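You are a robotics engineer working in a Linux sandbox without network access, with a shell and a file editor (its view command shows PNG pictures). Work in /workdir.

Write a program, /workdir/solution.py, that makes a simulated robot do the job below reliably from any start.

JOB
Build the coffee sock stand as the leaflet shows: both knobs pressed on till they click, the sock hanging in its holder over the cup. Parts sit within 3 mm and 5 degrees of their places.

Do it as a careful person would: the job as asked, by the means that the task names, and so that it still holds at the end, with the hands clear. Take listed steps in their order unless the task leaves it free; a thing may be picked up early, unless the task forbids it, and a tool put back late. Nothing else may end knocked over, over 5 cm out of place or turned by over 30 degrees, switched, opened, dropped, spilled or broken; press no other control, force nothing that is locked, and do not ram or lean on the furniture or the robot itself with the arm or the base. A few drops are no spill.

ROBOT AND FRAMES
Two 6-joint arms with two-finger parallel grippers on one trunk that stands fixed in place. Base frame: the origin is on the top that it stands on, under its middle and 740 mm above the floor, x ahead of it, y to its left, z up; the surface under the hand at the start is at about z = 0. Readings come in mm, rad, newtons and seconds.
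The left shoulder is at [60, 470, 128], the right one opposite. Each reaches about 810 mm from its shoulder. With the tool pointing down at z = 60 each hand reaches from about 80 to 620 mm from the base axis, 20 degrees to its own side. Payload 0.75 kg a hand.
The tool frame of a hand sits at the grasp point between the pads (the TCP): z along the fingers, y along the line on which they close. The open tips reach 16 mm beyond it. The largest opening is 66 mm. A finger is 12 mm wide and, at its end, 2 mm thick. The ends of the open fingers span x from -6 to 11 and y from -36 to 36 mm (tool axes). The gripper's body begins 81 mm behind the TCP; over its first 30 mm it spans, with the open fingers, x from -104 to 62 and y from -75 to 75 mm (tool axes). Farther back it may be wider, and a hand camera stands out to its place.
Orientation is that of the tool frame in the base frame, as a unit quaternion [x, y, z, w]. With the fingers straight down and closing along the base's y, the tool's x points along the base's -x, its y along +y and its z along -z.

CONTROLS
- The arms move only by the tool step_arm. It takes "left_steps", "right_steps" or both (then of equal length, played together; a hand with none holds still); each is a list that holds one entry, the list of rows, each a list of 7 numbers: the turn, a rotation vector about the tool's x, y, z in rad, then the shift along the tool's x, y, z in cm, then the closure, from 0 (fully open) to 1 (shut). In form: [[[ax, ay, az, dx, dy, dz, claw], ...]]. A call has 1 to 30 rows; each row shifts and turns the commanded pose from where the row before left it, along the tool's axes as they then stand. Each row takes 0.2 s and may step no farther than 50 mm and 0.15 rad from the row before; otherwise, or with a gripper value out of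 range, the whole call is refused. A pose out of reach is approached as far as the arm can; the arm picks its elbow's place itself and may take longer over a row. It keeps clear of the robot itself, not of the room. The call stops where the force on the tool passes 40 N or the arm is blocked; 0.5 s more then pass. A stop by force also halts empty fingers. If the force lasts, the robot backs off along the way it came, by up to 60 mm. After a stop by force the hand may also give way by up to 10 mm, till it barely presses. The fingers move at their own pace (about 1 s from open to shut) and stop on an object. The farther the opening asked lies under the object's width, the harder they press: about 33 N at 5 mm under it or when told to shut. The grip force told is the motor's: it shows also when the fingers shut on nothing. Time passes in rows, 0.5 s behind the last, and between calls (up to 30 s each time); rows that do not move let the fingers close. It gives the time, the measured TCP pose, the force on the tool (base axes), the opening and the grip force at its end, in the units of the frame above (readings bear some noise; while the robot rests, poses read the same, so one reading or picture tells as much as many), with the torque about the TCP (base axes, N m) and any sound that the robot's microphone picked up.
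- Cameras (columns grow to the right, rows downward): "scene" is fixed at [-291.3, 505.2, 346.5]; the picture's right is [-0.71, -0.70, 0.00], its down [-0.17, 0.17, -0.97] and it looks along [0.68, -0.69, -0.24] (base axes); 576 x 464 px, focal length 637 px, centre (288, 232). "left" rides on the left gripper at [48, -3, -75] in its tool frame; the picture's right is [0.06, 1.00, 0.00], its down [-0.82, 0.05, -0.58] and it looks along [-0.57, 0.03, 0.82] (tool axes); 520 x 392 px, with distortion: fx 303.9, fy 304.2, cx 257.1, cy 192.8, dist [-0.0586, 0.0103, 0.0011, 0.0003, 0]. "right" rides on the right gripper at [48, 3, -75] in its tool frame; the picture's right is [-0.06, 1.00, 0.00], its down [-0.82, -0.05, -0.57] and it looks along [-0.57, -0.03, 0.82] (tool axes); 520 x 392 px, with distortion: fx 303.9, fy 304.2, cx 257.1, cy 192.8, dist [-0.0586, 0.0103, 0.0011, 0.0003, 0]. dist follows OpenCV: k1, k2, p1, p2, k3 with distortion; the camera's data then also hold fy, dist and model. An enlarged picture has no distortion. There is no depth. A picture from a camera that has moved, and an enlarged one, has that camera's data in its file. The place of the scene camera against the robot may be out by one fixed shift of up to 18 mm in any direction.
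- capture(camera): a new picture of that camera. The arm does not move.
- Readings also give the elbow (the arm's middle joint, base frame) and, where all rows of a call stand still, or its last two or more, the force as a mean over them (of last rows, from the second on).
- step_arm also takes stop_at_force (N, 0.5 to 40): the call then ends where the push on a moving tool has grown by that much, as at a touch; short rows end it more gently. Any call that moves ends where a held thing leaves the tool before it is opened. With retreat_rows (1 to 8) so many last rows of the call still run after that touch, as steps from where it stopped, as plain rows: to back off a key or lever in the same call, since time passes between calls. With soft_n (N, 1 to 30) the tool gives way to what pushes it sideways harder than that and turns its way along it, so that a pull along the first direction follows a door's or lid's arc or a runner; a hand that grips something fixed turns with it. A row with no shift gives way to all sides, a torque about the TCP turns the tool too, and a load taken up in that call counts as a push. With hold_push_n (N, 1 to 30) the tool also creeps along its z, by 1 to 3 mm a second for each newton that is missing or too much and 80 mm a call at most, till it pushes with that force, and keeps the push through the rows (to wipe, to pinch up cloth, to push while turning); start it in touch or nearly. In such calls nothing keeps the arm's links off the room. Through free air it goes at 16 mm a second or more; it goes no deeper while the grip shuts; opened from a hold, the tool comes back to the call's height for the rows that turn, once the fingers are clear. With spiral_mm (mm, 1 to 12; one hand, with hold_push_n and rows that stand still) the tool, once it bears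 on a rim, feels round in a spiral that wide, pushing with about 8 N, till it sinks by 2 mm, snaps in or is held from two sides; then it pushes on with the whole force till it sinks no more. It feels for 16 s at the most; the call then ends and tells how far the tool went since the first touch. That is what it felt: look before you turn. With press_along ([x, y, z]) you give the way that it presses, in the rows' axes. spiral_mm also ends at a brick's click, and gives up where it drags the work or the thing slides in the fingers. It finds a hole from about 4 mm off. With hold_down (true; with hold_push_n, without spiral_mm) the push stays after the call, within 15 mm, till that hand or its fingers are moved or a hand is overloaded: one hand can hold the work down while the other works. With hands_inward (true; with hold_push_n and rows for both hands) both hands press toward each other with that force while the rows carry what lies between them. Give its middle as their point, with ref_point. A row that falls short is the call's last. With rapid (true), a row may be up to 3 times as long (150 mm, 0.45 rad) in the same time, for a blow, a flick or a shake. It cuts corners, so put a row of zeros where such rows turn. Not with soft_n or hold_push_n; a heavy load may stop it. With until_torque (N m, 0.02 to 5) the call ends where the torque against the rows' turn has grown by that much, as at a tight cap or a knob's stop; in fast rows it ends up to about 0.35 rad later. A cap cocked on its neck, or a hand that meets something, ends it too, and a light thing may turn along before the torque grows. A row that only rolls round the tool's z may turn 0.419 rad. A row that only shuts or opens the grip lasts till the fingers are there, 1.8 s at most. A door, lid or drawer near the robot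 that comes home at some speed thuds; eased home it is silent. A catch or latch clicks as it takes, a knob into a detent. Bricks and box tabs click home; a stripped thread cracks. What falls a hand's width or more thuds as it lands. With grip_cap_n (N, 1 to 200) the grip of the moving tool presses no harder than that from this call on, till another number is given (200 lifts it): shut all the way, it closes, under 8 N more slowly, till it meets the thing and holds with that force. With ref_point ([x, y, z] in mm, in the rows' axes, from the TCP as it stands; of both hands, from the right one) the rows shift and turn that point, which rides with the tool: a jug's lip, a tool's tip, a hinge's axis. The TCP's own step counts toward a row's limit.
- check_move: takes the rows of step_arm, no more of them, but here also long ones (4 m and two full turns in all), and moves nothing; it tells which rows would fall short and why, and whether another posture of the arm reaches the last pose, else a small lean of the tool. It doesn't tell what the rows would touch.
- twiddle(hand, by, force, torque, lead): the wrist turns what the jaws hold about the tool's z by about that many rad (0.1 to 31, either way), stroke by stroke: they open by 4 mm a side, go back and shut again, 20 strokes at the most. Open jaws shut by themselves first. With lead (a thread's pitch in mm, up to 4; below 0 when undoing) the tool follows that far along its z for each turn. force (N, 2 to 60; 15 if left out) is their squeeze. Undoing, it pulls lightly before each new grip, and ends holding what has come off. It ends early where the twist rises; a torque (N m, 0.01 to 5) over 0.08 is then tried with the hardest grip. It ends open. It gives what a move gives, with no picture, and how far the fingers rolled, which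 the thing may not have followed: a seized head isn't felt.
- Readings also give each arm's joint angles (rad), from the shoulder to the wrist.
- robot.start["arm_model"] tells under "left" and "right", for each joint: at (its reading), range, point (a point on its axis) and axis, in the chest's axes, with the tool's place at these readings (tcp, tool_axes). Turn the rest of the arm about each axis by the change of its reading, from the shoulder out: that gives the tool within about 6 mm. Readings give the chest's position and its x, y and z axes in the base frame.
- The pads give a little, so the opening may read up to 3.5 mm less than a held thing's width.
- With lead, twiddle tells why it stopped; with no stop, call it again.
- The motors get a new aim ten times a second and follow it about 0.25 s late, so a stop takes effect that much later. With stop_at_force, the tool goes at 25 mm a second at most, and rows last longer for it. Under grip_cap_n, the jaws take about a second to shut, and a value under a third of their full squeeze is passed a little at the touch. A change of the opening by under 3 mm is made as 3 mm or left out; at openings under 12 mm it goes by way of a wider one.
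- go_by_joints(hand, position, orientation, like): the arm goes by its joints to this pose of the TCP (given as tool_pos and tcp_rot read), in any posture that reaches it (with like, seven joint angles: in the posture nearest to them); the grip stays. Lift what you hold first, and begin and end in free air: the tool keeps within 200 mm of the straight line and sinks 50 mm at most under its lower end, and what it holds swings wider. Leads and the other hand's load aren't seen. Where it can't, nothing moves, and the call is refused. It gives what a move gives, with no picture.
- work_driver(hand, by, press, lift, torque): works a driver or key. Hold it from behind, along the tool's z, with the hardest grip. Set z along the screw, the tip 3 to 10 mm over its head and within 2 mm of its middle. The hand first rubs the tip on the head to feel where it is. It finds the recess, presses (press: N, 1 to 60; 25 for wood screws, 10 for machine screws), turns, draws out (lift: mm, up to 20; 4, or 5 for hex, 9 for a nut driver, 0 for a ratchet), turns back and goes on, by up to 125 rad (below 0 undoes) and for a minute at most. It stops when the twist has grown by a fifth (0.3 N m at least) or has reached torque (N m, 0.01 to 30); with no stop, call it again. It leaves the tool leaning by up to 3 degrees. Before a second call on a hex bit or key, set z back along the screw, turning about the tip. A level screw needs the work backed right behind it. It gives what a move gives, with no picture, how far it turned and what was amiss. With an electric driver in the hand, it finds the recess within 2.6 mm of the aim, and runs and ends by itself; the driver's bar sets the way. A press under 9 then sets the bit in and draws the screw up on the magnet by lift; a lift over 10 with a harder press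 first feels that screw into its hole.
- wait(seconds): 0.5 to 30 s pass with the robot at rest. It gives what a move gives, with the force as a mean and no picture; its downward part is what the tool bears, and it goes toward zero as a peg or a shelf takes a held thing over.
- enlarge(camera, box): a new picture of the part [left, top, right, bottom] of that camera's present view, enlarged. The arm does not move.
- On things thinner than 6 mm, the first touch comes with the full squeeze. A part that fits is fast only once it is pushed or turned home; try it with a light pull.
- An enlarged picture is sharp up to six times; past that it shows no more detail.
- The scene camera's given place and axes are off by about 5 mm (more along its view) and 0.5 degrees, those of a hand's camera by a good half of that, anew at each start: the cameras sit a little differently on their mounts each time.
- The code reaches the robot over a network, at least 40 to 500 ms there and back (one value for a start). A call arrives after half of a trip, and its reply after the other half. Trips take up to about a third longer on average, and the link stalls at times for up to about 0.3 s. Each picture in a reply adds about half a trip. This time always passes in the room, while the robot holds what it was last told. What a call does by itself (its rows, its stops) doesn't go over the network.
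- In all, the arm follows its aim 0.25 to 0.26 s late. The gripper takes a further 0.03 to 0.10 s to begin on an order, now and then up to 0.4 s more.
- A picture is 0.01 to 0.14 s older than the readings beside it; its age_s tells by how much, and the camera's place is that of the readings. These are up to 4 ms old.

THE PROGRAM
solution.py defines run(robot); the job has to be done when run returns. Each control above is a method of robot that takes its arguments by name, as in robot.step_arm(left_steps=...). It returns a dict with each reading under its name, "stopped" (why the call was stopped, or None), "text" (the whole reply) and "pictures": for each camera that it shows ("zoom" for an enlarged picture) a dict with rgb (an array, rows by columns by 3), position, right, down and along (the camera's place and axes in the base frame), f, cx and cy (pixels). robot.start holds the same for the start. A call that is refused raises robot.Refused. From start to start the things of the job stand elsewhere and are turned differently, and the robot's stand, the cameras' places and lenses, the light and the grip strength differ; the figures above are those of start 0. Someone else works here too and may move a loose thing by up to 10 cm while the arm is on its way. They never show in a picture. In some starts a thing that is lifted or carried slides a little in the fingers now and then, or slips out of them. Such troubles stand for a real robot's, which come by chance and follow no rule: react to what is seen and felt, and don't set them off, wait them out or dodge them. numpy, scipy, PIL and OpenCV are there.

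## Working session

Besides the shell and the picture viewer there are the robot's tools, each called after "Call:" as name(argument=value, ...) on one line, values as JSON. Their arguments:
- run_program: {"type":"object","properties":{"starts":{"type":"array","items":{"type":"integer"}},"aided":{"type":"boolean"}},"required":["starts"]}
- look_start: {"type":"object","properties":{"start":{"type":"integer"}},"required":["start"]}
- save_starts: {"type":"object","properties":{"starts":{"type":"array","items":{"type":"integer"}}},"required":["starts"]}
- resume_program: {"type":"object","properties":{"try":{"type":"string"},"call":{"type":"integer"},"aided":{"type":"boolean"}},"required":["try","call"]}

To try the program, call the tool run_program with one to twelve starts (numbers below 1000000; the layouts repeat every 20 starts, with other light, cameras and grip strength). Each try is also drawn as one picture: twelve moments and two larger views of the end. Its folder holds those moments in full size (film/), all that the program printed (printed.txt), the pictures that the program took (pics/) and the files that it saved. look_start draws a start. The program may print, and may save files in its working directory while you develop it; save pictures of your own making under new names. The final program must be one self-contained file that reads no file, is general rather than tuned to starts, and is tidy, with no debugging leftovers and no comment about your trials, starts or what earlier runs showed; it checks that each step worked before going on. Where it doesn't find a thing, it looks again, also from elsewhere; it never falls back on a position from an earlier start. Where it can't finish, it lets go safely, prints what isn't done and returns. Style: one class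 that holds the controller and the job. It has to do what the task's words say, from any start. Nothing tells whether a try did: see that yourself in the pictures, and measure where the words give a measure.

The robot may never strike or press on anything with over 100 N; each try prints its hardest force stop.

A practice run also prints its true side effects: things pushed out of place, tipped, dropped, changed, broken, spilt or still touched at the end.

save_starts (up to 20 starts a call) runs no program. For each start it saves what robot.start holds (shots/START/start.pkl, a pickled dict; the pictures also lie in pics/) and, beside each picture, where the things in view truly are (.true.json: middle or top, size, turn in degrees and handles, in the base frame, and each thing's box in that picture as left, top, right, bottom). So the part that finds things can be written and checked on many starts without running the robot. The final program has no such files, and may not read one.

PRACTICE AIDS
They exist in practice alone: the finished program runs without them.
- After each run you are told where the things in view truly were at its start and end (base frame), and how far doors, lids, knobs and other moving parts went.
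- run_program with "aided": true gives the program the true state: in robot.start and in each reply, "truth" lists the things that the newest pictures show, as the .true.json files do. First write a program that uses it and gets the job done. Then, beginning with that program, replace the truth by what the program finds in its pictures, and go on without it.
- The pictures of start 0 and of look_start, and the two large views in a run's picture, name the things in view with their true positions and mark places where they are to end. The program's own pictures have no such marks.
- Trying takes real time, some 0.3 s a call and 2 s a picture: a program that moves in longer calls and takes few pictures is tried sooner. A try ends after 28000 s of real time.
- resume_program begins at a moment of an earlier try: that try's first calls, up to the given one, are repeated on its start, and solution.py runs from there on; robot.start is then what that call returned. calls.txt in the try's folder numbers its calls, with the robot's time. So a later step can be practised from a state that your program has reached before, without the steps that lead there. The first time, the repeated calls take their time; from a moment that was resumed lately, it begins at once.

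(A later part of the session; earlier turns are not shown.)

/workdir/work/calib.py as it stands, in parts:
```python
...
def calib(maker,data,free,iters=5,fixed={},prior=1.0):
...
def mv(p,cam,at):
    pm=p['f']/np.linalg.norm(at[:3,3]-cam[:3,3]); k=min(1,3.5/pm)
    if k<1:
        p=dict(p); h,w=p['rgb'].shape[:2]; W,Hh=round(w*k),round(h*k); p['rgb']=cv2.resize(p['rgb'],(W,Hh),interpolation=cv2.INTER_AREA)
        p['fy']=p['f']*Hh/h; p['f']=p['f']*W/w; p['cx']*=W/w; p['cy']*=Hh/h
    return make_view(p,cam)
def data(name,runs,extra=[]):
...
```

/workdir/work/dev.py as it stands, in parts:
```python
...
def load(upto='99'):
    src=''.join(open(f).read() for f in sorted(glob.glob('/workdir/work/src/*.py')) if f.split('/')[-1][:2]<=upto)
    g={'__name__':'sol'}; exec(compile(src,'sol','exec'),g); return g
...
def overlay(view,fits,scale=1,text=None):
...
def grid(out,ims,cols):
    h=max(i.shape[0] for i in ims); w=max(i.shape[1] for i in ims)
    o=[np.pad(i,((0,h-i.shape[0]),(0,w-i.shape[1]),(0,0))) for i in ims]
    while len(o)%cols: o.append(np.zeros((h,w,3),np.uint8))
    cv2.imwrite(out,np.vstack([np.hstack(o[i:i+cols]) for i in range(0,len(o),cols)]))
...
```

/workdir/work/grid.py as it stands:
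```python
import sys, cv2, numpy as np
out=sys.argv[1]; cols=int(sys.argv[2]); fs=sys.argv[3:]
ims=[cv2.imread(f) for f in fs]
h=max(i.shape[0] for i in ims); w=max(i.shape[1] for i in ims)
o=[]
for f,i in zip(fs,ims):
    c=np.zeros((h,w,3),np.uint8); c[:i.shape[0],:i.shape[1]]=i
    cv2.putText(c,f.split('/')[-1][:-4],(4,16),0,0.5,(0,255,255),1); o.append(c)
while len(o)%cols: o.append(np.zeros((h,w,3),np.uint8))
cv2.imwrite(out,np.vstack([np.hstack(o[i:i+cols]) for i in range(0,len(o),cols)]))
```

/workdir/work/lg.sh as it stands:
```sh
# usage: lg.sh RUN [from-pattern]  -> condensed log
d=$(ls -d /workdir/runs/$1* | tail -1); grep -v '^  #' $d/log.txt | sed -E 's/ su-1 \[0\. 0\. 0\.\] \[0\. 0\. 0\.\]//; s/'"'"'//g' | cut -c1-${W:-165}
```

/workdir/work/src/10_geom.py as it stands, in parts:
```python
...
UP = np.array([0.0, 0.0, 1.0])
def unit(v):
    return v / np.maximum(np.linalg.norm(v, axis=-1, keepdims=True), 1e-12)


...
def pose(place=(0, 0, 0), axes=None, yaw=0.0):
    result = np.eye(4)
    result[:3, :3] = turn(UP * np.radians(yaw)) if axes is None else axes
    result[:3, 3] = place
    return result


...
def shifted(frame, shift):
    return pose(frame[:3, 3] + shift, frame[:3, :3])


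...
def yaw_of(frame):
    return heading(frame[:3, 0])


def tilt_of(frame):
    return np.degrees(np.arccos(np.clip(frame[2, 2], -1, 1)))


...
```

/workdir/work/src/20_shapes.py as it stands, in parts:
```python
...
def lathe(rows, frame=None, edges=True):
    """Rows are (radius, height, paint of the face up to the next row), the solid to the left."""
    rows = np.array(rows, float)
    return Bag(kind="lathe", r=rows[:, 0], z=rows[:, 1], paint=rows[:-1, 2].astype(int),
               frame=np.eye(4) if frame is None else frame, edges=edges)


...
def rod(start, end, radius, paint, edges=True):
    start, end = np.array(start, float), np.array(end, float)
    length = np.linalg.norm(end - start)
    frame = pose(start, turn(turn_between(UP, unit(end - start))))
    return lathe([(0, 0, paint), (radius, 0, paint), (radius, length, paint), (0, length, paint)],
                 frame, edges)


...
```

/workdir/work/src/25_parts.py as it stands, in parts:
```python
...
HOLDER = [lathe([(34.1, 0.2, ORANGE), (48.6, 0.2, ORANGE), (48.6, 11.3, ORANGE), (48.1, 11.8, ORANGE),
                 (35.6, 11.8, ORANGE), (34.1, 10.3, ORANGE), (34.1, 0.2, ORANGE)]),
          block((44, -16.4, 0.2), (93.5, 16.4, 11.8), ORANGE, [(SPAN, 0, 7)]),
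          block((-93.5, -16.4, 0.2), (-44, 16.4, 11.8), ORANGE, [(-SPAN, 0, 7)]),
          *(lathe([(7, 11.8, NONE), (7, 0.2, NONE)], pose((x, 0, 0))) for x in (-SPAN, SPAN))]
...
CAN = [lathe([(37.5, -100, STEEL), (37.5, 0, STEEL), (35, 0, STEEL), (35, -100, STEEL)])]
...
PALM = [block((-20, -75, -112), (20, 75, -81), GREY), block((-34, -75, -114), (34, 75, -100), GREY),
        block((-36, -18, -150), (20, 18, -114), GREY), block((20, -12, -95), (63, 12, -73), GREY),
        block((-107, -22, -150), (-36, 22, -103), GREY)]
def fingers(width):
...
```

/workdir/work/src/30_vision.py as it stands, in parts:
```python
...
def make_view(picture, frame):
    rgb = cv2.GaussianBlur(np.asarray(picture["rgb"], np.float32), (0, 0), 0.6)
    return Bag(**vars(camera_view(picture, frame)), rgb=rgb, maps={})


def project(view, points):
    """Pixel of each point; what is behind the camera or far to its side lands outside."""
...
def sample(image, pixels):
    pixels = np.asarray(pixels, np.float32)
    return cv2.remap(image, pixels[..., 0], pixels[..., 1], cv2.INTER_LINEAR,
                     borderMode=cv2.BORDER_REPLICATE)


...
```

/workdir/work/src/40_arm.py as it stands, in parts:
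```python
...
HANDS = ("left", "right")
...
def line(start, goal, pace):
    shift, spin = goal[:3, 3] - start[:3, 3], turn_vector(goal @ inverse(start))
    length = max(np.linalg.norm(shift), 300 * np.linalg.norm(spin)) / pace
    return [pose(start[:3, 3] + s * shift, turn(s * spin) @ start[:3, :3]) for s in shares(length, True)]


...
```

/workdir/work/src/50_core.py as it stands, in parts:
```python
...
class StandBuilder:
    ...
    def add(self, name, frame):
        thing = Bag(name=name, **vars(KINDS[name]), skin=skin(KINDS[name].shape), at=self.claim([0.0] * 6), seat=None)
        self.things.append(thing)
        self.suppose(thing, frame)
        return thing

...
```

```bash
cd /workdir/work; sh lg.sh 020 | head -120
```

```text
=== SAVED 3 call 225
#227 R holder ok s0.89 n412 sl13 su1 [-0.3 -0.4 -0.2] [ 1.5  0.4 -0. ] -> (244.5 -288.2 20.0) y-90.3 t0.1 T(244 -289 26 -90 0)
PLAN holder right cost 0.3 az -72 dip 75 [ 1.  -1.5  2.2 -0.2  1.   2.4] az 34 dip 75 [ 1.2 -1.2  1.3 -0.1  1.3  0.6] 0.3s
#230 R holder ok s0.79 n325 sl8 su1 [-0.2  0.1 -0.3] [0.2 1.  0.2] -> (244.7 -287.6 20.0) y-90.4 t0.1 T(244 -289 26 -90 0)
#232 R holder ok s0.73 n273 sl4 su1 [-0.3  0.1 -0.2] [ 0.3 -0.7 -0.2] -> (244.9 -287.7 19.9) y-90.5 t0.2 T(244 -289 26 -90 0)
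#239 R holder ok s0.67 n193 sl9 su0 [-0.  -0.5 -1.1] [-0.  -0.8 -0.1] -> (243.2 -289.7 49.2) y-91.3 t0.5 T(242 -291 55 -91 0)
#242 R holder ok s0.85 n202 sl3 su2 [0.  0.5 0.2] [ 0.2 -0.1 -0. ] -> (224.9 -40.8 255.0) y15.8 t0.6 T(223 -42 261 16 1)
#245 L post ok s0.84 n200 sl10 su20 [ 3.1  1.6 -0.2] [ 1.3 -1.  -7. ] -> (298.1 -20.2 29.9) y-148.2 t0.7 T(299 -20 121 -149 0)
#245 L post ok s0.91 n192 sl6 su8 [-1.5 -0.1  0. ] [-0.7 -0.3  4.4] -> (155.1 -60.9 30.4) y-133.7 t0.4 T(155 -62 121 -135 0)
#245 L holder ok s0.63 n234 sl6 su7 [-0.3 -0.7  1. ] [-1.1 -2.5  0.6] -> (224.0 -42.3 255.6) y16.3 t0.7 T(223 -42 261 16 1)
#247 R holder ok s0.87 n207 sl2 su2 [0.2 0.3 0.1] [ 0.2  0.2 -0.2] -> (228.0 -37.9 241.0) y16.3 t0.2 T(227 -39 247 16 0)
#249 L holder ok s0.57 n219 sl5 su3 [-0.2 -0.6  0.5] [ 1.2 -1.6 -0.3] -> (227.7 -41.5 232.4) y16.6 t1.5 T(227 -42 238 16 1)
#251 L holder ok s0.55 n212 sl4 su2 [-0.1 -0.1  0.2] [-0.  -1.4 -0.5] -> (226.4 -40.6 232.5) y16.2 t1.2 T(225 -41 238 16 1)
MISFIT holder {beside: 0.9, over: 28.2, lean: 1.2, spin: 0.0} [-0.7 -0.5 28.2 -0.7 -0.5 27.5]
#255 L holder ok s0.67 n259 sl5 su2 [-0.2 -0.3 -0.2] [ 0.6 -0.8  0.6] -> (226.5 -38.9 222.8) y16.1 t2.1 T(226 -39 229 16 2)
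MISFIT holder {beside: 1.3, over: 18.8, lean: 2.1, spin: 0.1} [-0.6  0.9 17.6 -0.7  1.3 18.8]
MISFIT holder {beside: 1.3, over: 18.8, lean: 2.1, spin: 0.1} [-0.6  0.9 17.6 -0.7  1.3 18.8]
MISFIT holder {beside: 2.4, over: 1.6, lean: 0.3, spin: 0.5} [2.5 0.2 0.8 2.1 1.4 1.6]
#259 L holder ok s0.68 n237 sl4 su20 [ 1.7 -0.   0.2] [ 0.5 -0.5  0.4] -> (229.1 -37.2 206.7) y15.7 t1.3 T(229 -39 212 15 2)
#263 L post ok s0.88 n180 sl3 su10 [1.8 1.3 0.1] [ 1.  -2.  -4.4] -> (298.5 -18.8 29.0) y-148.6 t0.8 T(299 -20 121 -149 0)
#263 L post ok s0.90 n167 sl4 su2 [-0.5 -0.1  0. ] [0.1 1.7 2. ] -> (154.9 -60.9 30.4) y-134.0 t0.4 T(155 -62 121 -135 0)
#263 L holder ok s0.65 n246 sl6 su1 [-0.3 -0.3  0.1] [ 0.6 -0.7  0.6] -> (227.6 -40.5 205.2) y16.3 t0.3 T(227 -41 211 16 0)
MISFIT holder {beside: 0.6, over: 0.9, lean: 0.3, spin: 0.1} [ 0.4 -0.2  0.9  0.5 -0.5  0.4]
=== SAVED 4 call 265
#267 L knob ok s0.90 n91 sl12 su0 [ 0.5 -0.1  0. ] [ 0.4  0.2 -1.5] -> (225.0 255.3 10.0) y-90.0 t0.0 T(225 255 24 -90 0)
PLAN knob left cost 5.0 az 180 dip 60 [-0.7 -1.2  1.9 -0.3  1.3  2.6] az -74 dip 60 [-1.1 -1.1  1.  -0.1  1.1  0.2] 0.5s
#270 L knob ok s0.91 n96 sl9 su0 [0.  0.1 0. ] [-1.4  0.2 -0.4] -> (224.6 255.4 10.0) y-90.0 t0.0 T(225 255 24 -90 0)
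#272 L knob ok s0.91 n93 sl5 su0 [0.  0.2 0. ] [-0.3  0.4  0.2] -> (224.5 255.5 10.1) y-90.0 t0.0 T(225 255 24 -90 0)
#279 L knob ok s0.73 n55 sl6 su0 [-0.2 -0.   0. ] [-0.4 -0.2  0. ] -> (225.6 253.9 37.3) y-90.2 t0.2 T(226 253 51 -90 0)
#281 L knob ok s0.67 n45 sl4 su17 [4.1 1.8 0. ] [ 0.9 -2.7 -4. ] -> (298.0 -18.0 257.1) y16.5 t1.0 T(296 -17 272 17 1)
#284 R post ok s0.83 n74 sl9 su6 [-1.3  0.4  0.1] [ 0.5  1.1 -0.6] -> (298.4 -18.7 28.9) y-149.1 t0.5 T(299 -20 121 -149 0)
#284 R holder ok s0.83 n259 sl5 su3 [-0.2  0.5 -0.4] [ 0.5  0.8 -0.1] -> (227.7 -40.3 205.1) y16.1 t0.4 T(227 -41 211 16 0)
#284 R knob ok s0.89 n42 sl6 su5 [ 0.5 -0.6 -0. ] [0.7 5.8 0.5] -> (296.3 -17.0 258.3) y16.4 t1.1 T(296 -17 272 17 1)
#286 L holder ok s0.86 n191 sl5 su6 [0.3 0.1 0.4] [-2.1  0.3  1. ] -> (227.7 -40.5 205.1) y16.1 t0.3 T(227 -41 211 16 0)
#286 L knob ok s0.64 n59 sl3 su7 [1.  2.5 0.2] [ 0.6 -2.2 -1.8] -> (301.0 -21.2 240.8) y16.4 t0.4 T(300 -21 255 17 1)
#297 R knob ok s0.87 n62 sl5 su2 [-0.5  1.2  0. ] [-1.2  0.1  0.7] -> (298.6 -20.2 229.3) y15.6 t1.6 T(299 -20 244 16 0)
#306 R knob ok s0.99 n71 sl4 su3 [-0.9 -1.5  0.1] [ 0.9  0.7 -0.4] -> (299.7 -20.2 230.2) y15.9 t1.0 T(300 -20 245 16 0)
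MISFIT knob {beside: 0.5, over: 14.2, lean: 1.0, spin: 0.0} [ 0.4  0.1 14.2]
#309 R knob ok s0.89 n65 sl5 su2 [-1.2 -0.5  0.1] [0.4 0.9 0.4] -> (300.8 -20.2 223.9) y16.2 t1.4 T(301 -20 238 16 1)
MISFIT knob {beside: 1.5, over: 7.9, lean: 1.4, spin: 0.0} [1.5 0.1 7.9]
#317 R knob ok s0.87 n67 sl4 su14 [-3.1 -2.5 -0.9] [0.6 0.9 1. ] -> (300.5 -17.0 216.8) y16.1 t3.3 T(300 -18 231 16 1)
#321 R post ok s0.89 n63 sl4 su5 [-0.6  0.2  0.1] [-0.3 -0.2 -1.3] -> (298.4 -18.7 28.9) y-149.0 t0.5 T(299 -20 121 -150 0)
#321 R holder ok s0.83 n224 sl3 su14 [-0.2  0.1 -0.5] [-0.7  0.7 -0.5] -> (227.6 -40.5 205.1) y16.0 t0.3 T(226 -40 211 16 0)
#321 R knob ok s0.91 n88 sl6 su3 [ 0.2  1.7 -0. ] [-0.9  0.6  1.2] -> (299.0 -19.6 216.8) y16.2 t0.5 T(299 -20 231 16 0)
MISFIT knob {beside: 1.0, over: 1.0, lean: 0.5, spin: 0.0} [-0.4  0.9  1. ]
=== SAVED 5 call 323
#326 L knob ok s0.91 n93 sl12 su0 [0.3 0.3 0. ] [ 0.2  0.2 -1.9] -> (282.9 255.4 10.0) y-90.0 t0.0 T(283 255 24 -90 0)
PLAN knob left cost 3.9 az 75 dip 60 [-1.  -1.1  1.8  0.4  1.3 -2.5] az -89 dip 60 [-1.4 -1.1  1.1 -0.1  1.1  0.2] 0.6s
#329 L knob ok s0.90 n94 sl8 su1 [-0.   0.3 -0. ] [-0.1  1.5 -1.3] -> (282.9 255.7 9.8) y-90.0 t0.0 T(283 255 24 -90 0)
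#331 L knob ok s0.93 n92 sl5 su1 [ 0.3  0.1 -0. ] [ 0.1  1.4 -0.5] -> (283.0 256.0 9.8) y-90.0 t0.0 T(283 255 24 -90 0)
#338 L knob ok s0.85 n68 sl6 su1 [-0.9  0.8  0. ] [ 0.3  1.4 -1. ] -> (284.3 256.7 36.0) y-90.1 t0.8 T(284 255 50 -90 0)
#341 L knob ok s0.78 n52 sl4 su13 [ 1.9 -2.8 -0. ] [ 0.6 -3.  -3.2] -> (155.1 -60.0 254.0) y105.9 t1.7 T(155 -58 269 103 3)
#343 R post ok s0.92 n104 sl9 su6 [ 1.  -0.3  0. ] [ 0.3 -1.6  1.9] -> (154.9 -60.9 30.1) y-134.1 t0.3 T(154 -62 121 -135 0)
#343 R holder ok s0.91 n294 sl4 su6 [0.4 0.2 0.1] [-0.9  0.2  1.3] -> (227.7 -40.5 205.2) y15.9 t0.3 T(226 -40 211 16 0)
#343 R knob ok s0.98 n63 sl6 su6 [-2.   1.3 -0.1] [1.1 3.4 2. ] -> (155.7 -59.5 256.3) y105.6 t1.2 T(155 -58 269 103 3)
#345 L holder ok s0.95 n209 sl5 su5 [-0.1  0.2 -0.7] [-0.   0.2  1.6] -> (227.7 -40.5 205.2) y15.9 t0.3 T(226 -40 211 16 0)
#345 L knob ok s0.72 n63 sl3 su22 [ 2.6 -2.9 -0. ] [ 0.5 -3.  -3.1] -> (154.1 -61.8 241.2) y106.1 t0.6 T(153 -61 256 103 3)
#356 R knob ok s0.94 n74 sl4 su8 [-2.1  1.6  0.1] [0.5 3.8 0.6] -> (155.3 -59.9 235.1) y106.1 t0.2 T(154 -59 248 104 3)
#357 R knob ok s0.94 n78 sl4 su5 [-1.5  1.5  0. ] [ 0.4  3.  -0.9] -> (155.3 -59.7 235.1) y106.1 t0.4 T(154 -59 248 104 3)
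MISFIT knob {beside: 1.4, over: 18.4, lean: 0.4, spin: 0.0} [ 0.2  1.4 18.4]
#361 R knob ok s0.70 n55 sl5 su5 [-1.3  0.8  0.3] [0.4 3.  0.4] -> (155.5 -61.6 220.6) y106.3 t1.8 T(155 -62 233 104 2)
MISFIT knob {beside: 0.8, over: 4.0, lean: 1.8, spin: 0.0} [ 0.5 -0.5  4. ]
#365 R knob ok s0.71 n58 sl4 su4 [-1.9  0.1  0.1] [ 0.8  1.6 -1.4] -> (157.9 -59.5 218.2) y106.2 t1.8 T(157 -60 231 103 1)
#369 R post ok s0.95 n90 sl4 su9 [ 0.5 -0.2 -0. ] [ 0.5 -1.4  1.7] -> (155.0 -61.0 29.6) y-134.2 t0.1 T(155 -62 121 -134 0)
#369 R holder ok s0.92 n270 sl3 su2 [0.2 0.  0.2] [-0.7 -1.   0.5] -> (227.6 -40.4 205.3) y15.9 t0.3 T(226 -40 211 16 0)
#369 R knob ok s0.77 n74 sl6 su1 [-0.3  0.3  0. ] [0.9 1.8 0.6] -> (155.6 -60.3 217.3) y106.3 t0.2 T(155 -62 231 104 0)
MISFIT knob {beside: 1.2, over: 0.8, lean: 0.2, spin: 0.0} [0.6 1.1 0.8]
=== SAVED 6 call 371
#373 R sock ok s0.74 n306 sl12 su8 [-0.5 -0.1  0.2] [-2.7 -1.1  5.1] -> (357.3 -245.1 111.3) y-89.6 t0.1 T(359 -278 71 -90 0)
PLAN sock right cost 0.6 az 34 dip 72 [ 0.5 -1.6  2.   0.   0.9 -1.1] az 76 dip 72 [ 1.  -1.3  1.3  0.1  1.3 -1.3] 0.0s
#376 R sock ok s0.78 n244 sl7 su9 [-1.   0.1 -0.5] [ 1.4 -4.3  3. ] -> (357.8 -246.2 112.0) y-89.9 t0.4 T(359 -278 71 -90 0)
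#378 R sock ok s0.82 n251 sl4 su5 [-0.7  0.2 -0.4] [-0.  -2.4  0.7] -> (357.8 -246.7 112.2) y-90.0 t0.6 T(359 -278 71 -90 0)
#386 R sock ok s0.66 n107 sl13 su1 [-0.2 -1.3 -0.4] [ 0.4 -0.7 -0.5] -> (358.1 -249.2 234.4) y-90.4 t1.0 T(359 -278 193 -90 1)
#388 R sock ok s0.72 n142 sl3 su2 [-0.5  0.6  0.1] [-0.3 -0.2  0.1] -> (225.8 -41.6 342.3) y-48.9 t0.8 T(246 -62 301 -49 1)
#391 L holder ok s0.76 n262 sl7 su1 [ 0.  -0.1  0.1] [-1.1  1.3  0.5] -> (227.5 -40.5 204.9) y16.0 t0.1 T(226 -40 211 16 0)
#391 L sock FAIL s0.68 n64 sl6 su40 [-1.5  0.3 -0. ] [  0.1   2.6 -10. ] -> (225.7 -41.7 342.3) y-48.9 t0.8 T(246 -62 301 -49 1)
#391 L sock ok s0.66 n65 sl26 su4 [-5.8 -0.9 -0.1] [  0.4   2.5 -13. ] -> (226.1 -39.2 329.6) y-50.6 t6.4 T(246 -62 301 -49 1)
#393 R holder FAIL s0.56 n19 sl6 -> (227.5 -40.5 205.0) y15.9 t0.1 T(226 -40 211 16 0)
#393 R holder FAIL s0.61 n20 sl20 -> (227.5 -40.5 205.0) y15.9 t0.1 T(226 -40 211 16 0)
#393 R sock FAIL s0.51 n87 sl9 su39 [5.2 1.3 1.9] [-0.1 -3.5 11.6] -> (229.7 -39.3 227.3) y-49.0 t0.5 T(248 -60 196 -47 6)
#393 R sock FAIL s0.51 n86 sl27 -> (229.7 -39.3 227.3) y-49.0 t0.5 T(248 -60 196 -47 6)
#395 L sock ok s0.56 n228 sl9 su30 [6.  2.8 1.1] [-3.4  7.3 12.6] -> (223.6 -36.4 239.1) y-46.7 t6.1 T(245 -61 196 -46 6)
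#403 L sock ok s0.67 n238 sl6 su9 [0.2 0.  0.4] [-1.8  2.5  4.3] -> (225.6 -40.3 229.1) y-49.1 t1.1 T(249 -70 187 -49 1)
#407 L sock ok s0.68 n238 sl4 su2 [-0.  -0.   0.2] [-1.   1.8  1.3] -> (226.2 -40.9 228.2) y-48.8 t1.5 T(250 -71 187 -48 2)
#410 L sock ok s0.68 n240 sl4 su1 [-0.  -0.   0.2] [-0.7  1.3  1.1] -> (226.6 -41.2 228.0) y-48.6 t1.7 T(251 -72 187 -48 2)
MISFIT sock {beside: 1.1, over: 11.0, lean: 1.7, spin: 0.1} [-0.9 -0.7 11. ]
#415 L sock FAIL s0.69 n245 sl5 su64 [3.1 1.5 0.7] [-1.1  0.9  5.9] -> (228.3 -39.0 215.3) y-48.8 t1.3 T(251 -68 177 -48 2)
#415 L sock FAIL s0.40 n246 sl28 -> (228.3 -39.0 215.3) y-48.8 t1.3 T(251 -68 177 -48 2)
MISFIT sock {beside: 1.7, over: -1.7, lean: 1.3, spin: 0.1} [ 0.8  1.5 -1.7]
MISFIT sock {beside: 1.7, over: -1.7, lean: 1.3, spin: 0.1} [ 0.8  1.5 -1.7]
#416 L sock FAIL s0.69 n245 sl5 su65 [3.1 1.5 0.7] [-1.   0.7  5.8] -> (228.3 -39.0 215.3) y-48.8 t1.3 T(251 -68 177 -48 2)
#416 L sock FAIL s0.40 n245 sl28 -> (228.3 -39.0 215.3) y-48.8 t1.3 T(251 -68 177 -48 2)
#420 L holder ok s0.63 n121 sl3 su15 [0.3 0.2 0. ] [-0.2 -0.2  0.9] -> (227.4 -40.5 205.0) y15.9 t0.1 T(226 -41 211 16 0)
#420 L sock ok s0.54 n255 sl6 su9 [ 0.3  0.1 -2.2] [-3.1  4.3  3.5] -> (225.8 -39.6 218.2) y-50.8 t0.2 T(247 -68 178 -50 0)
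MISFIT sock {beside: 2.1, over: 1.3, lean: 0.2, spin: 2.2} [-1.9  1.   1.3]
left offset [ 0.6 -0.2  0.3 -2.2  0.4 -0.6] wob [ 0.  0.  0.  0. -0. -0.] sh [ 63.3 471.9 128.7] mount [ 46.4  -4.2 -78.7]
right offset [-1.  -0.2 -0.3  3.5  0.4 -2.4] wob [ 0. -0. -0.  0. -0. -0.] sh [  60.9 -473.   125.5] mount [ 48.2   4.9 -73.1]
    base (227.1 -39.3 -1.0) y16.3 t0.3
    post (298.4 -19.1 28.7) y-149.8 t0.5
    post (155.1 -61.0 29.2) y-134.1 t0.2
    knob (299.0 -19.7 216.8) y16.1 t0.6
    knob (155.9 -60.5 217.0) y106.3 t0.2
    cup (226.0 -39.5 29.8) y-49.0 t0.1
    holder (227.7 -40.6 204.8) y16.0 t0.1
    sock (225.8 -39.6 218.2) y-50.8 t0.2
```

```bash
cd /workdir/runs/020_start8; python ../../work/grid.py ../../work/g.png 4 m373_r_sock.jpg m378_r_sock.jpg m388_r_sock.jpg m391_l_sock.jpg m393_r_sock.jpg m407_l_sock.jpg m416_l_sock.jpg m420_l_sock.jpg; grep '^  #' log.txt | cut -c1-120 | awk '{n=substr($1,2)+0} (n>=306 && n<=320) || (n>=357 && n<=368) || (n>=410 && n<=419)'
```

```text
  #307 t446 l 4 sink [299.5 -16.4 252. ] lag [  2  11   8 -10  -4  -1] F [1 0 3] w 23.8   
  #308 t447 l 4 sink [300.2 -17.6 245.4] lag [  2  11   6 -10  -2  -1] F [ 0 -1  4] w 23.8   
  #310 t449 l 3 press [300.1 -16.8 240.3] lag [ 2 11 13 -4 -1 -1] F [ 1 -3  8] w 23.8   
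  #311 t450 l 3 press [299.4 -15.7 239.6] lag [ 2 19 15  3  0 -1] F [-2  4  7] w 23.8   
  #312 t451 l 3 press [300.  -15.2 239.4] lag [ 3 30 13  2 10 -2] F [-3  1 13] w 23.6   
  #313 t452 l 3 press [300.8 -14.  239.5] lag [ 1 42 11  2 14 -4] F [-4  6 10] w 23.6   
  #314 t454 l 3 press [299.2 -15.2 238.3] lag [ 4 45 21  1  6  2] F [-4  8 13] w 23.6   
  #315 t455 l 3 press [300.  -15.2 237.6] lag [ 3 53 23  3 11  1] F [-5  6 15] w 23.6 [('heard', 'snap')]  
  #316 t456 l 3 relax [300.2 -15.6 237.2] lag [ 3  5 11  0 -2  1] F [-3  4  4] w 23.6   
  #318 t458 l 3 relax [299.1 -15.6 239.5] lag [ 4  4 11 -2 -9  1] F [-5  9 -3] w 23.6   
  #319 t460 l 7 set_width [300.  -15.3 238.3] lag [ 4  2 11 -7 -9  1] F [-2  3  0] w 44.4   
  #320 t463 l 8 glide [293.3   5.3 281.6] lag [  5 -32   0  -8   1  -3] F [-1  2 -4] w 44.4   
  #358 t526 l 4 sink [155.8 -55.8 256.3] lag [  4   3   7 -14  -6   3] F [-1  5 -1] w 24.4   
  #359 t528 l 4 sink [156.1 -57.4 251. ] lag [  4   4   7 -14  -4   3] F [-1  6 -2] w 24.4   
  #360 t530 l 4 sink [156.2 -58.4 241.6] lag [  4  -3  10 -14 -13   3] F [-2 10 -5] w 24.4   
  #362 t531 l 3 press [156.7 -58.6 240.9] lag [ 4  4 15 -8  1  1] F [-1  1  4] w 24.4   
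  #363 t532 l 3 press [157.6 -57.2 240. ] lag [ 4  9 23 -8  0  0] F [ 0 -2  7] w 24.4 [('heard', 'snap')]  
  #364 t534 l 3 relax [158.  -56.5 240.2] lag [ 2  9  7 -6 -5  0] F [-1  5  4] w 24.4   
  #366 t535 l 3 relax [158.4 -56.9 239.4] lag [ 2  7  7 -3 -3  0] F [-3 11 -2] w 24.4   
  #367 t538 l 7 set_width [158.1 -57.2 238. ] lag [ 4  3 10 -7 -7  0] F [-3  8 -1] w 44.2   
  #368 t540 l 8 glide [158.2 -34.1 281.2] lag [  8 -40   9 -16  -8   1] F [ 0  0 -5] w 44.4   
  #411 t609 r 4 sink [ 271.7 -100.6  248.1] lag [-4 17  1  4  1  0] F [-2 -2  1] w 13.0   
  #412 t610 r 4 sink [272.4 -99.6 243.1] lag [-4 21 -1  4  3  0] F [0 1 4] w 13.0   
  #413 t612 r 4 sink [272.7 -98.1 239.4] lag [-3 26 -1 -1  5  0] F [-1 -1  5] w 13.0   
  #414 t613 r 4 sink [273.6 -98.  237.1] lag [-3 29 -1  2  5 -2] F [ 0 -1  8] w 13.0   
  #417 t616 r 3 relax [273.7 -98.5 236.9] lag [-2  9 -1  4  1 -4] F [-1 -2  2] w 13.0   
  #418 t618 r 7 set_width [273.9 -98.2 236.9] lag [-2  9 -1  4  3 -4] F [1 1 3] w 36.0   
  #419 t620 r 8 glide [ 267.7 -114.3  289. ] lag [ -6 -13 -14   8   9   1] F [-1  0 -6] w 36.0   
```

View /workdir/work/g.png

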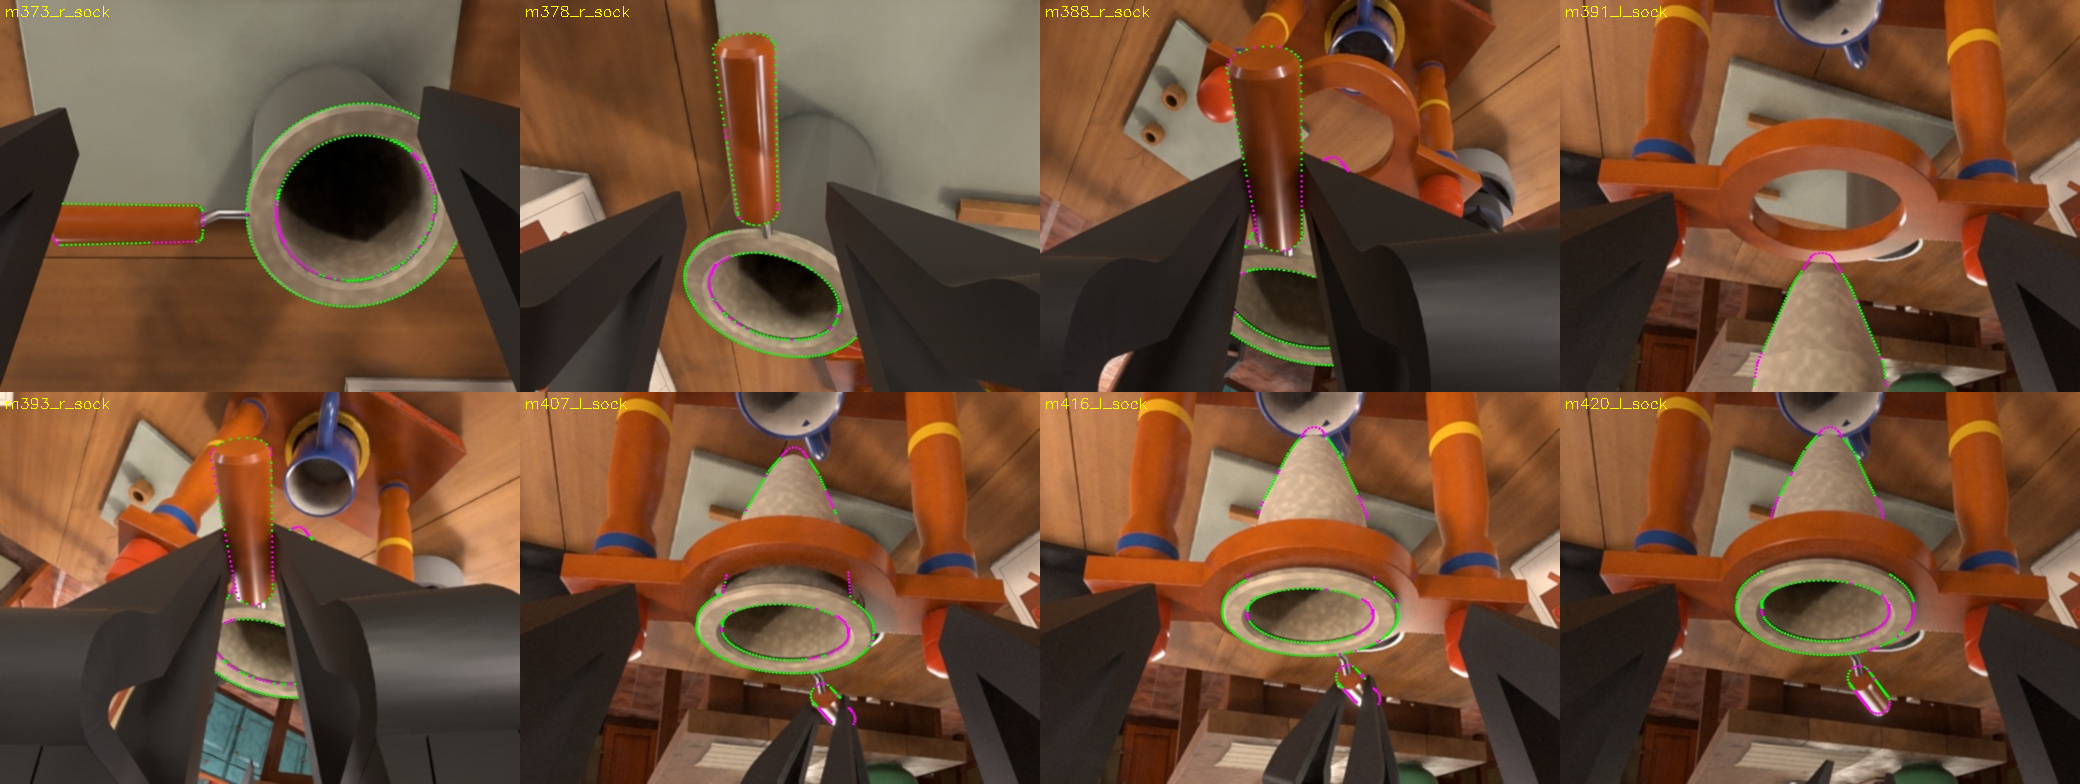

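```bash
cd /workdir/work; cat calib.py; grep -n -i -A12 'sock' shapes_par.py | head -60
```

```text
from shapes_par import *
import inspect
from scipy.spatial import cKDTree
def calib(maker,data,free,iters=5,fixed={},prior=1.0):
    par={k:v.default for k,v in inspect.signature(maker).parameters.items()}; par.update(fixed)
    poses=[d[1] for d in data]
    for it in range(iters):
        H=np.eye(len(free))/prior**2; g=np.zeros(len(free)); sup=[];res=[]; fats=[]; fits=[]
        for i,(vs,_,others) in enumerate(data):
            sh=maker(**par); oth=[(o[0],poses[i]@o[1]) if len(o)==3 else o for o in others]
            oth=[(o[0],poses[i]) if o[1] is None else o for o in others]
            f=fit_shape(vs,sh,poses[i],oth,slack=3,lean=2,spin=2); poses[i]=f.pose; sup.append(f.support); fits.append((vs,f))
            if f.support<0.3: continue
            fats.append(f.fat); JJ=[];KK=[];ww=[];oo=[]
            for v in vs:
                e=visible_edges(v,sh,f.pose,oth,3.0); pm=v.focal[0]/np.linalg.norm(f.pose[:3,3]-v.eye)
                if len(e.points)<5: continue
                off,sc,hid=match_edges(v,e,int(max(4,pm*(2.5 if it<2 else 1.3)))); gr=max(1,0.2*pm)
                w=sc/(1+(off/gr/(3 if it<2 else 1.5))**2)**2/gr**2; res.append(np.median(np.abs(off[sc>.15]))/pm)
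                J=edge_slopes(v,e.points,e.normal,f.pose[:3,3]); K=[]
                gap=max(3.0/pm,1.0)
                P0,_=shape_edges(maker(**par),f.pose,v.eye,gap); dd,i0=cKDTree(P0).query(e.points)
                for k in free:
                    p2=dict(par); p2[k]+=0.004
                    P,Tn=shape_edges(maker(**p2),f.pose,v.eye,gap); d2,idx=cKDTree(P).query(e.points)
                    x=np.sum((project(v,P[idx])-e.pixels)*e.normal,1)/0.004
                    x[(d2>0.05)|(dd>1e-6)]=0
                    K.append(x)
                JJ.append(J);KK.append(np.array(K).T);ww.append(w);oo.append(off)
            J,K,w,off=np.vstack(JJ),np.vstack(KK),np.concatenate(ww),np.concatenate(oo)
            A=J.T@(J*w[:,None])+np.diag([100,100,100,.01,.01,.01]); B=J.T@(K*w[:,None])
            H+=K.T@(K*w[:,None])-B.T@np.linalg.solve(A,B); g+=K.T@(w*off)-B.T@np.linalg.solve(A,J.T@(w*off))
        dx=np.linalg.solve(H,g); sd=np.sqrt(np.diag(np.linalg.inv(H)))
        for k,x in zip(free,dx): par[k]+=float(x)
        if it in(0,iters-1): print('n %d sup %.3f res %.3f fat %.2f'%(len(data),np.mean(sup),np.mean(res),np.mean(fats)),' '.join('%s=%.2f'%(k,par[k]) for k in free) if it else '')
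    print('   sd',{k:round(x,2) for k,x in zip(free,sd.tolist()) if x>0.15})
    return par,fits
def mv(p,cam,at):
    pm=p['f']/np.linalg.norm(at[:3,3]-cam[:3,3]); k=min(1,3.5/pm)
    if k<1:
        p=dict(p); h,w=p['rgb'].shape[:2]; W,Hh=round(w*k),round(h*k); p['rgb']=cv2.resize(p['rgb'],(W,Hh),interpolation=cv2.INTER_AREA)
        p['fy']=p['f']*Hh/h; p['f']=p['f']*W/w; p['cx']*=W/w; p['cy']*=Hh/h
    return make_view(p,cam)
def data(name,runs,extra=[]):
    out=[]
    for r in runs:
        for k in pickle.load(open(f'/workdir/runs/{r}/kept.pkl','rb')):
            if k['name']==name and k['support']>0.25:
                oth=[(PALM+fingers(k['width'][a]),k['tool'][a]) for a in HANDS]
                if name=='post' and r.startswith('013'):
                    if k['n'] not in (73,80,132,136,146,69,128): continue
                    out.append(([mv(p,k['cam'],k['before']) for p in k['pics']],k['fit'] if k['ok'] else k['before'],oth)); continue
                if name=='base' and r.startswith('013') and k['n']>55: continue
                out.append(([mv(p,k['cam'],k['before']) for p in k['pics']],k['fit'] if k['ok'] else k['before'],oth+[(x,None) for x in extra]))
    return out
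if __name__=='__main__':
    R=['015_start3','013_start8']; ims=[]
    for name,mk,free,ex in [('post',make_post,'a b c d e f rb rn rp rt n0 n1 n2 m0 m1 m2 dr cp hp ct',[SOCKET]),('base',make_base,'ro ri h rh L W zb',[]),('holder',make_holder,'ro ri w rh L t',[]),
       ('knob',make_knob,'r1 r2 z2 r3 z3 z4',[]),('cup',make_cup,'zc b0 b1 b2 b3 x3 x4 rr',[]),('sock',make_sock,'ri zt c h0 h1 hz hr hs ci',[CAN])]:
        if len(sys.argv)>1 and name not in sys.argv: continue
        print(name); par,fits=calib(mk,data(name,R,ex),free.split())
        ims+=[cv2.resize(overlay(vs[-1],[f],scale=520/vs[-1].size[0],text='%.2f'%f.support),(520,392)) for vs,f in [fits[i] for i in np.linspace(0,len(fits)-1,8).astype(int)[[3,5,6]]]]
    grid('g.png',ims,3)
24:def make_sock(ro=38.0, ri=28.0, zt=5.3, c=1.6, r0=29.5, z1=-45., r1=25.8, z2=-80., r2=13.6, r3=5., h0=54.3, h1=102., hz=12., hr=5.3, hs=6.8, zb=0., ci=2.5):
25-    hy=hz
26-    fr=rod((h0,0,hz),(h1,0,hy),1,ORANGE).frame; n=np.hypot(h1-h0,hy-hz)
27-    return [lathe([(0, -97, CLOTH), (r3, -97, CLOTH), (r2, z2, CLOTH), (r1, z1, CLOTH), (r0, 0, LINING), (ri, 0, LINING), (r1 - 2, z1, LINING), (0, -90, LINING)]),
28-            lathe([(ri, zb, CLOTH), (ro - c, zb, CLOTH), (ro, zb+c, CLOTH), (ro, zt - c, CLOTH), (ro - c, zt, CLOTH),
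29-                   (ri + ci, zt, CLOTH), (ri, zt - ci, LINING), (ri, zb, LINING)]),
30-            lathe([(0,0,ORANGE),(hr-1,0,ORANGE),(hr,1,ORANGE),(hs,n-1,ORANGE),(hs-1,n,ORANGE),(0,n,ORANGE)],fr)]
```

```bash
cd /workdir/work; cat > t15.py <<'E'
from dev import *
K=pickle.load(open('/workdir/runs/020_start8/kept.pkl','rb'))
ims=[]
for n in (391,410,420):
    k=[k for k in K if k['n']==n and k['name']=='sock'][0]
    # true pose of the sock, shifted like the estimate of the holder
    T={391:pose((246,-62,301),yaw=-49),410:pose((251,-72,187),yaw=-48),420:pose((247,-68,178),yaw=-50)}[n]@pose((-33.5,0,39)); T=shifted(T,[1.2,0.2,0])
    v=make_view(k['pics'][0],k['cam'])
    c=T[:3,3]; a=unit(np.cross(UP,c-v.eye))
    R,Z=np.meshgrid(np.arange(-45,45,1/6),np.arange(15,-110,-1/6))
    im=sample(v.rgb,project(v,c+R[...,None]*a+Z[...,None]*UP)).clip(0,255).astype('uint8')[:,:,::-1].copy()
    for z in range(10,-110,-10): cv2.line(im,(0,(15-z)*6),(20,(15-z)*6),(0,255,255)); cv2.putText(im,str(z),(22,(15-z)*6+4),0,0.4,(0,255,255))
    for r in range(-40,41,10): cv2.line(im,((r+45)*6,0),((r+45)*6,750),(0,255,255) if r==0 else (90,160,90))
    ims.append(im); print(np.degrees(np.arctan2(v.eye[2]-c[2],np.linalg.norm((v.eye-c)[:2]))),np.linalg.norm(v.eye-c))
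cv2.imwrite('g.png',np.hstack(ims))
E
python t15.py
```

```text
-4.292464423097657 186.02905384412887
27.143946631073426 220.76772879098735
29.808932511003707 220.0905170266241
```

View /workdir/work/g.png

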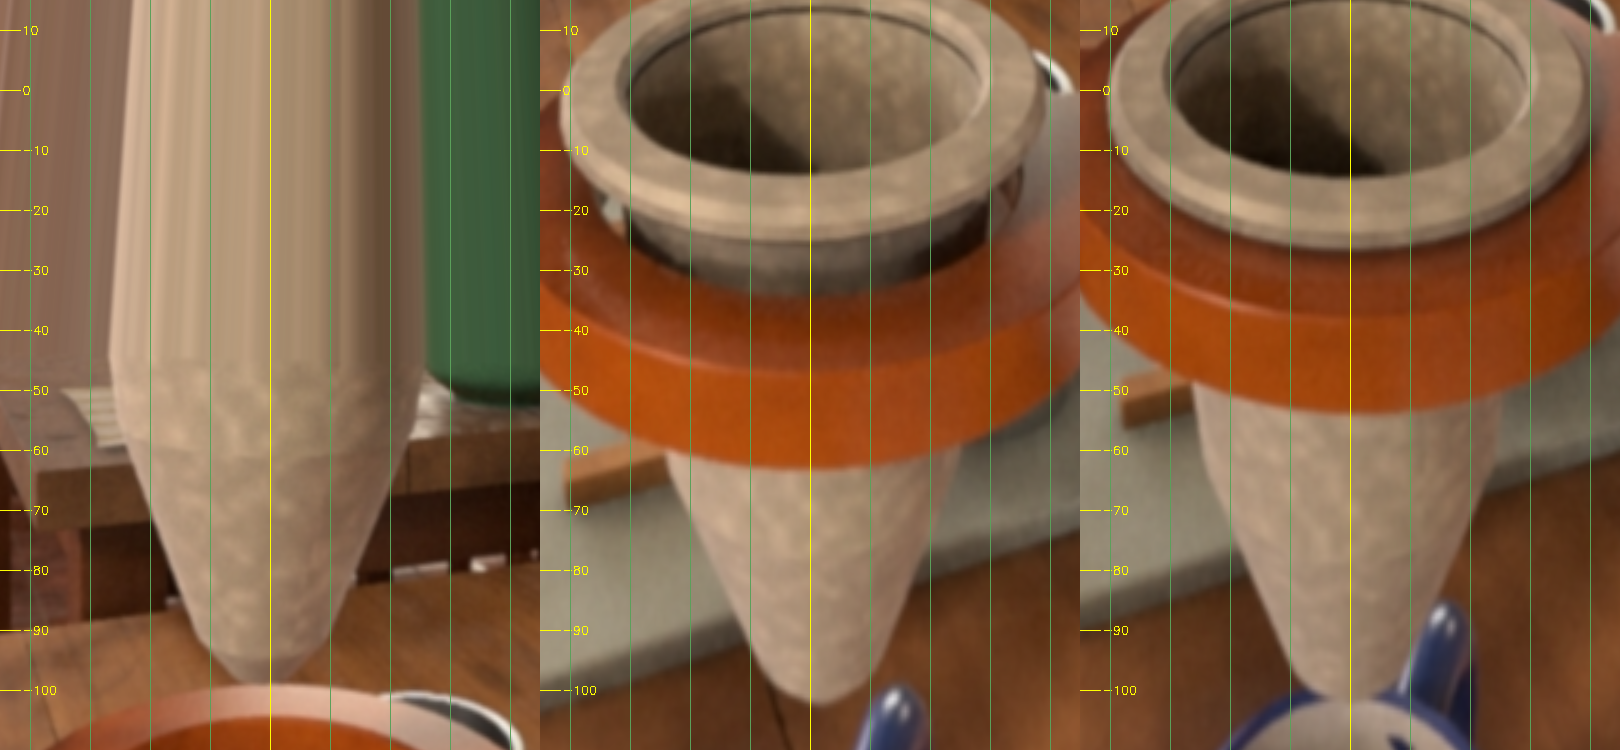

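```bash
cd /workdir/work; cat > t16.py <<'E'
from calib import *
def mk(ro=38.0, ri=27.8, zt=6.0, c=1.7, cb=1.7, r0=30.5, z1=-56., r1=24.2, z2=-89., r2=11., r3=4.5, h0=53., h1=101., hz=11.4, hy=11.4, hr=6.0, hs=6.9, ci=3.2, zi=3.):
    fr=rod((h0,0,hz),(h1,0,hy),1,ORANGE).frame; n=np.hypot(h1-h0,hy-hz)
    return [lathe([(0, -97, CLOTH), (r3, -97, CLOTH), (r2, z2, CLOTH), (r1, z1, CLOTH), (r0, 0, LINING), (ri, 0, LINING), (r1 - 2, z1, LINING), (0, -90, LINING)]),
            lathe([(ri, 0, CLOTH), (ro - cb, 0, CLOTH), (ro, cb, CLOTH), (ro, zt - c, CLOTH), (ro - c, zt, CLOTH),
                   (ri + ci, zt, CLOTH), (ri, zi, LINING), (ri, 0, LINING)]),
            lathe([(0,0,ORANGE),(hr-1,0,ORANGE),(hr,1,ORANGE),(hs,n-1,ORANGE),(hs-1,n,ORANGE),(0,n,ORANGE)],fr)]
K=pickle.load(open('/workdir/runs/020_start8/kept.pkl','rb'))
TR={373:(359,-278,71,-90),376:(359,-278,71,-90),378:(359,-278,71,-90),391:(246,-62,301,-49),407:(250,-71,187,-48),410:(251,-72,187,-48),416:(251,-68,177,-48),420:(247,-68,178,-50),388:(246,-62,301,-49)}
D=[];seen=set()
for k in K:
    if k['name']=='sock' and k['n'] in TR and k['n'] not in seen:
        seen.add(k['n']); t=TR[k['n']]; T=shifted(pose(t[:3],yaw=t[3])@pose((-33.5,0,39)),[1,0,0])
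        oth=[(PALM+fingers(k['width'][a]),k['tool'][a]) for a in HANDS]+[(HOLDER,pose((227.5,-40.5,205),yaw=16)),(CAN,pose((359,-244.5,110)))]
        if k['n']==388: T=k['after']
        D.append(([mv(p,k['cam'],T) for p in k['pics']],T,oth))
n0=len(D); T0=[d[1] for d in D]
D+=data('sock',['015_start3'],[CAN])
par,fits=calib(mk,D,'ri zt c cb r0 z1 r1 z2 r2 r3 h0 h1 hz hy hr hs ci zi'.split(),iters=6)
for (vs,f),T in zip(fits,T0): print(round(f.support,2),(f.pose-T)[:3,3],round(tilt_of(f.pose),1),round(yaw_of(f.pose),1),round(f.fat,2))
ims=[overlay(vs[-1],[f],text='%.2f'%f.support) for vs,f in fits[:n0]]
grid('g.png',[ims[i] for i in (0,2,4,5,7,8)],3)
E
python t16.py
```

```text
n 18 sup 0.741 res 0.260 fat 0.08 
n 18 sup 0.758 res 0.142 fat 0.00 ri=27.76 zt=3.30 c=1.45 cb=-0.19 r0=27.78 z1=-52.98 r1=23.90 z2=-87.29 r2=10.75 r3=2.21 h0=53.06 h1=100.67 hz=9.30 hy=8.94 hr=6.56 hs=6.71 ci=2.36 zi=-0.01
   sd {'z1': 0.58, 'r1': 0.2, 'z2': 0.3, 'r2': 0.16, 'r3': 0.22, 'hy': 0.15}
0.75 [-3.84 -1.23  8.01] 1.0 -90.1 0.13
0.7 [-1.53 -5.37  7.62] 1.6 -90.3 -0.18
0.67 [-2.11 -4.34  5.26] 0.7 -90.4 -0.24
0.86 [0.04 0.32 2.18] 0.6 -48.8 0.06
0.79 [-1.55  5.69  0.35] 1.0 -49.0 0.04
0.69 [-3.3   8.17  6.12] 1.4 -49.1 -0.14
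0.71 [-3.8   8.7   5.86] 1.6 -48.8 -0.14
0.72 [-2.74  6.43  8.41] 2.1 -48.2 -0.09
0.68 [-2.53  8.05  6.88] 0.3 -51.1 -0.16
```

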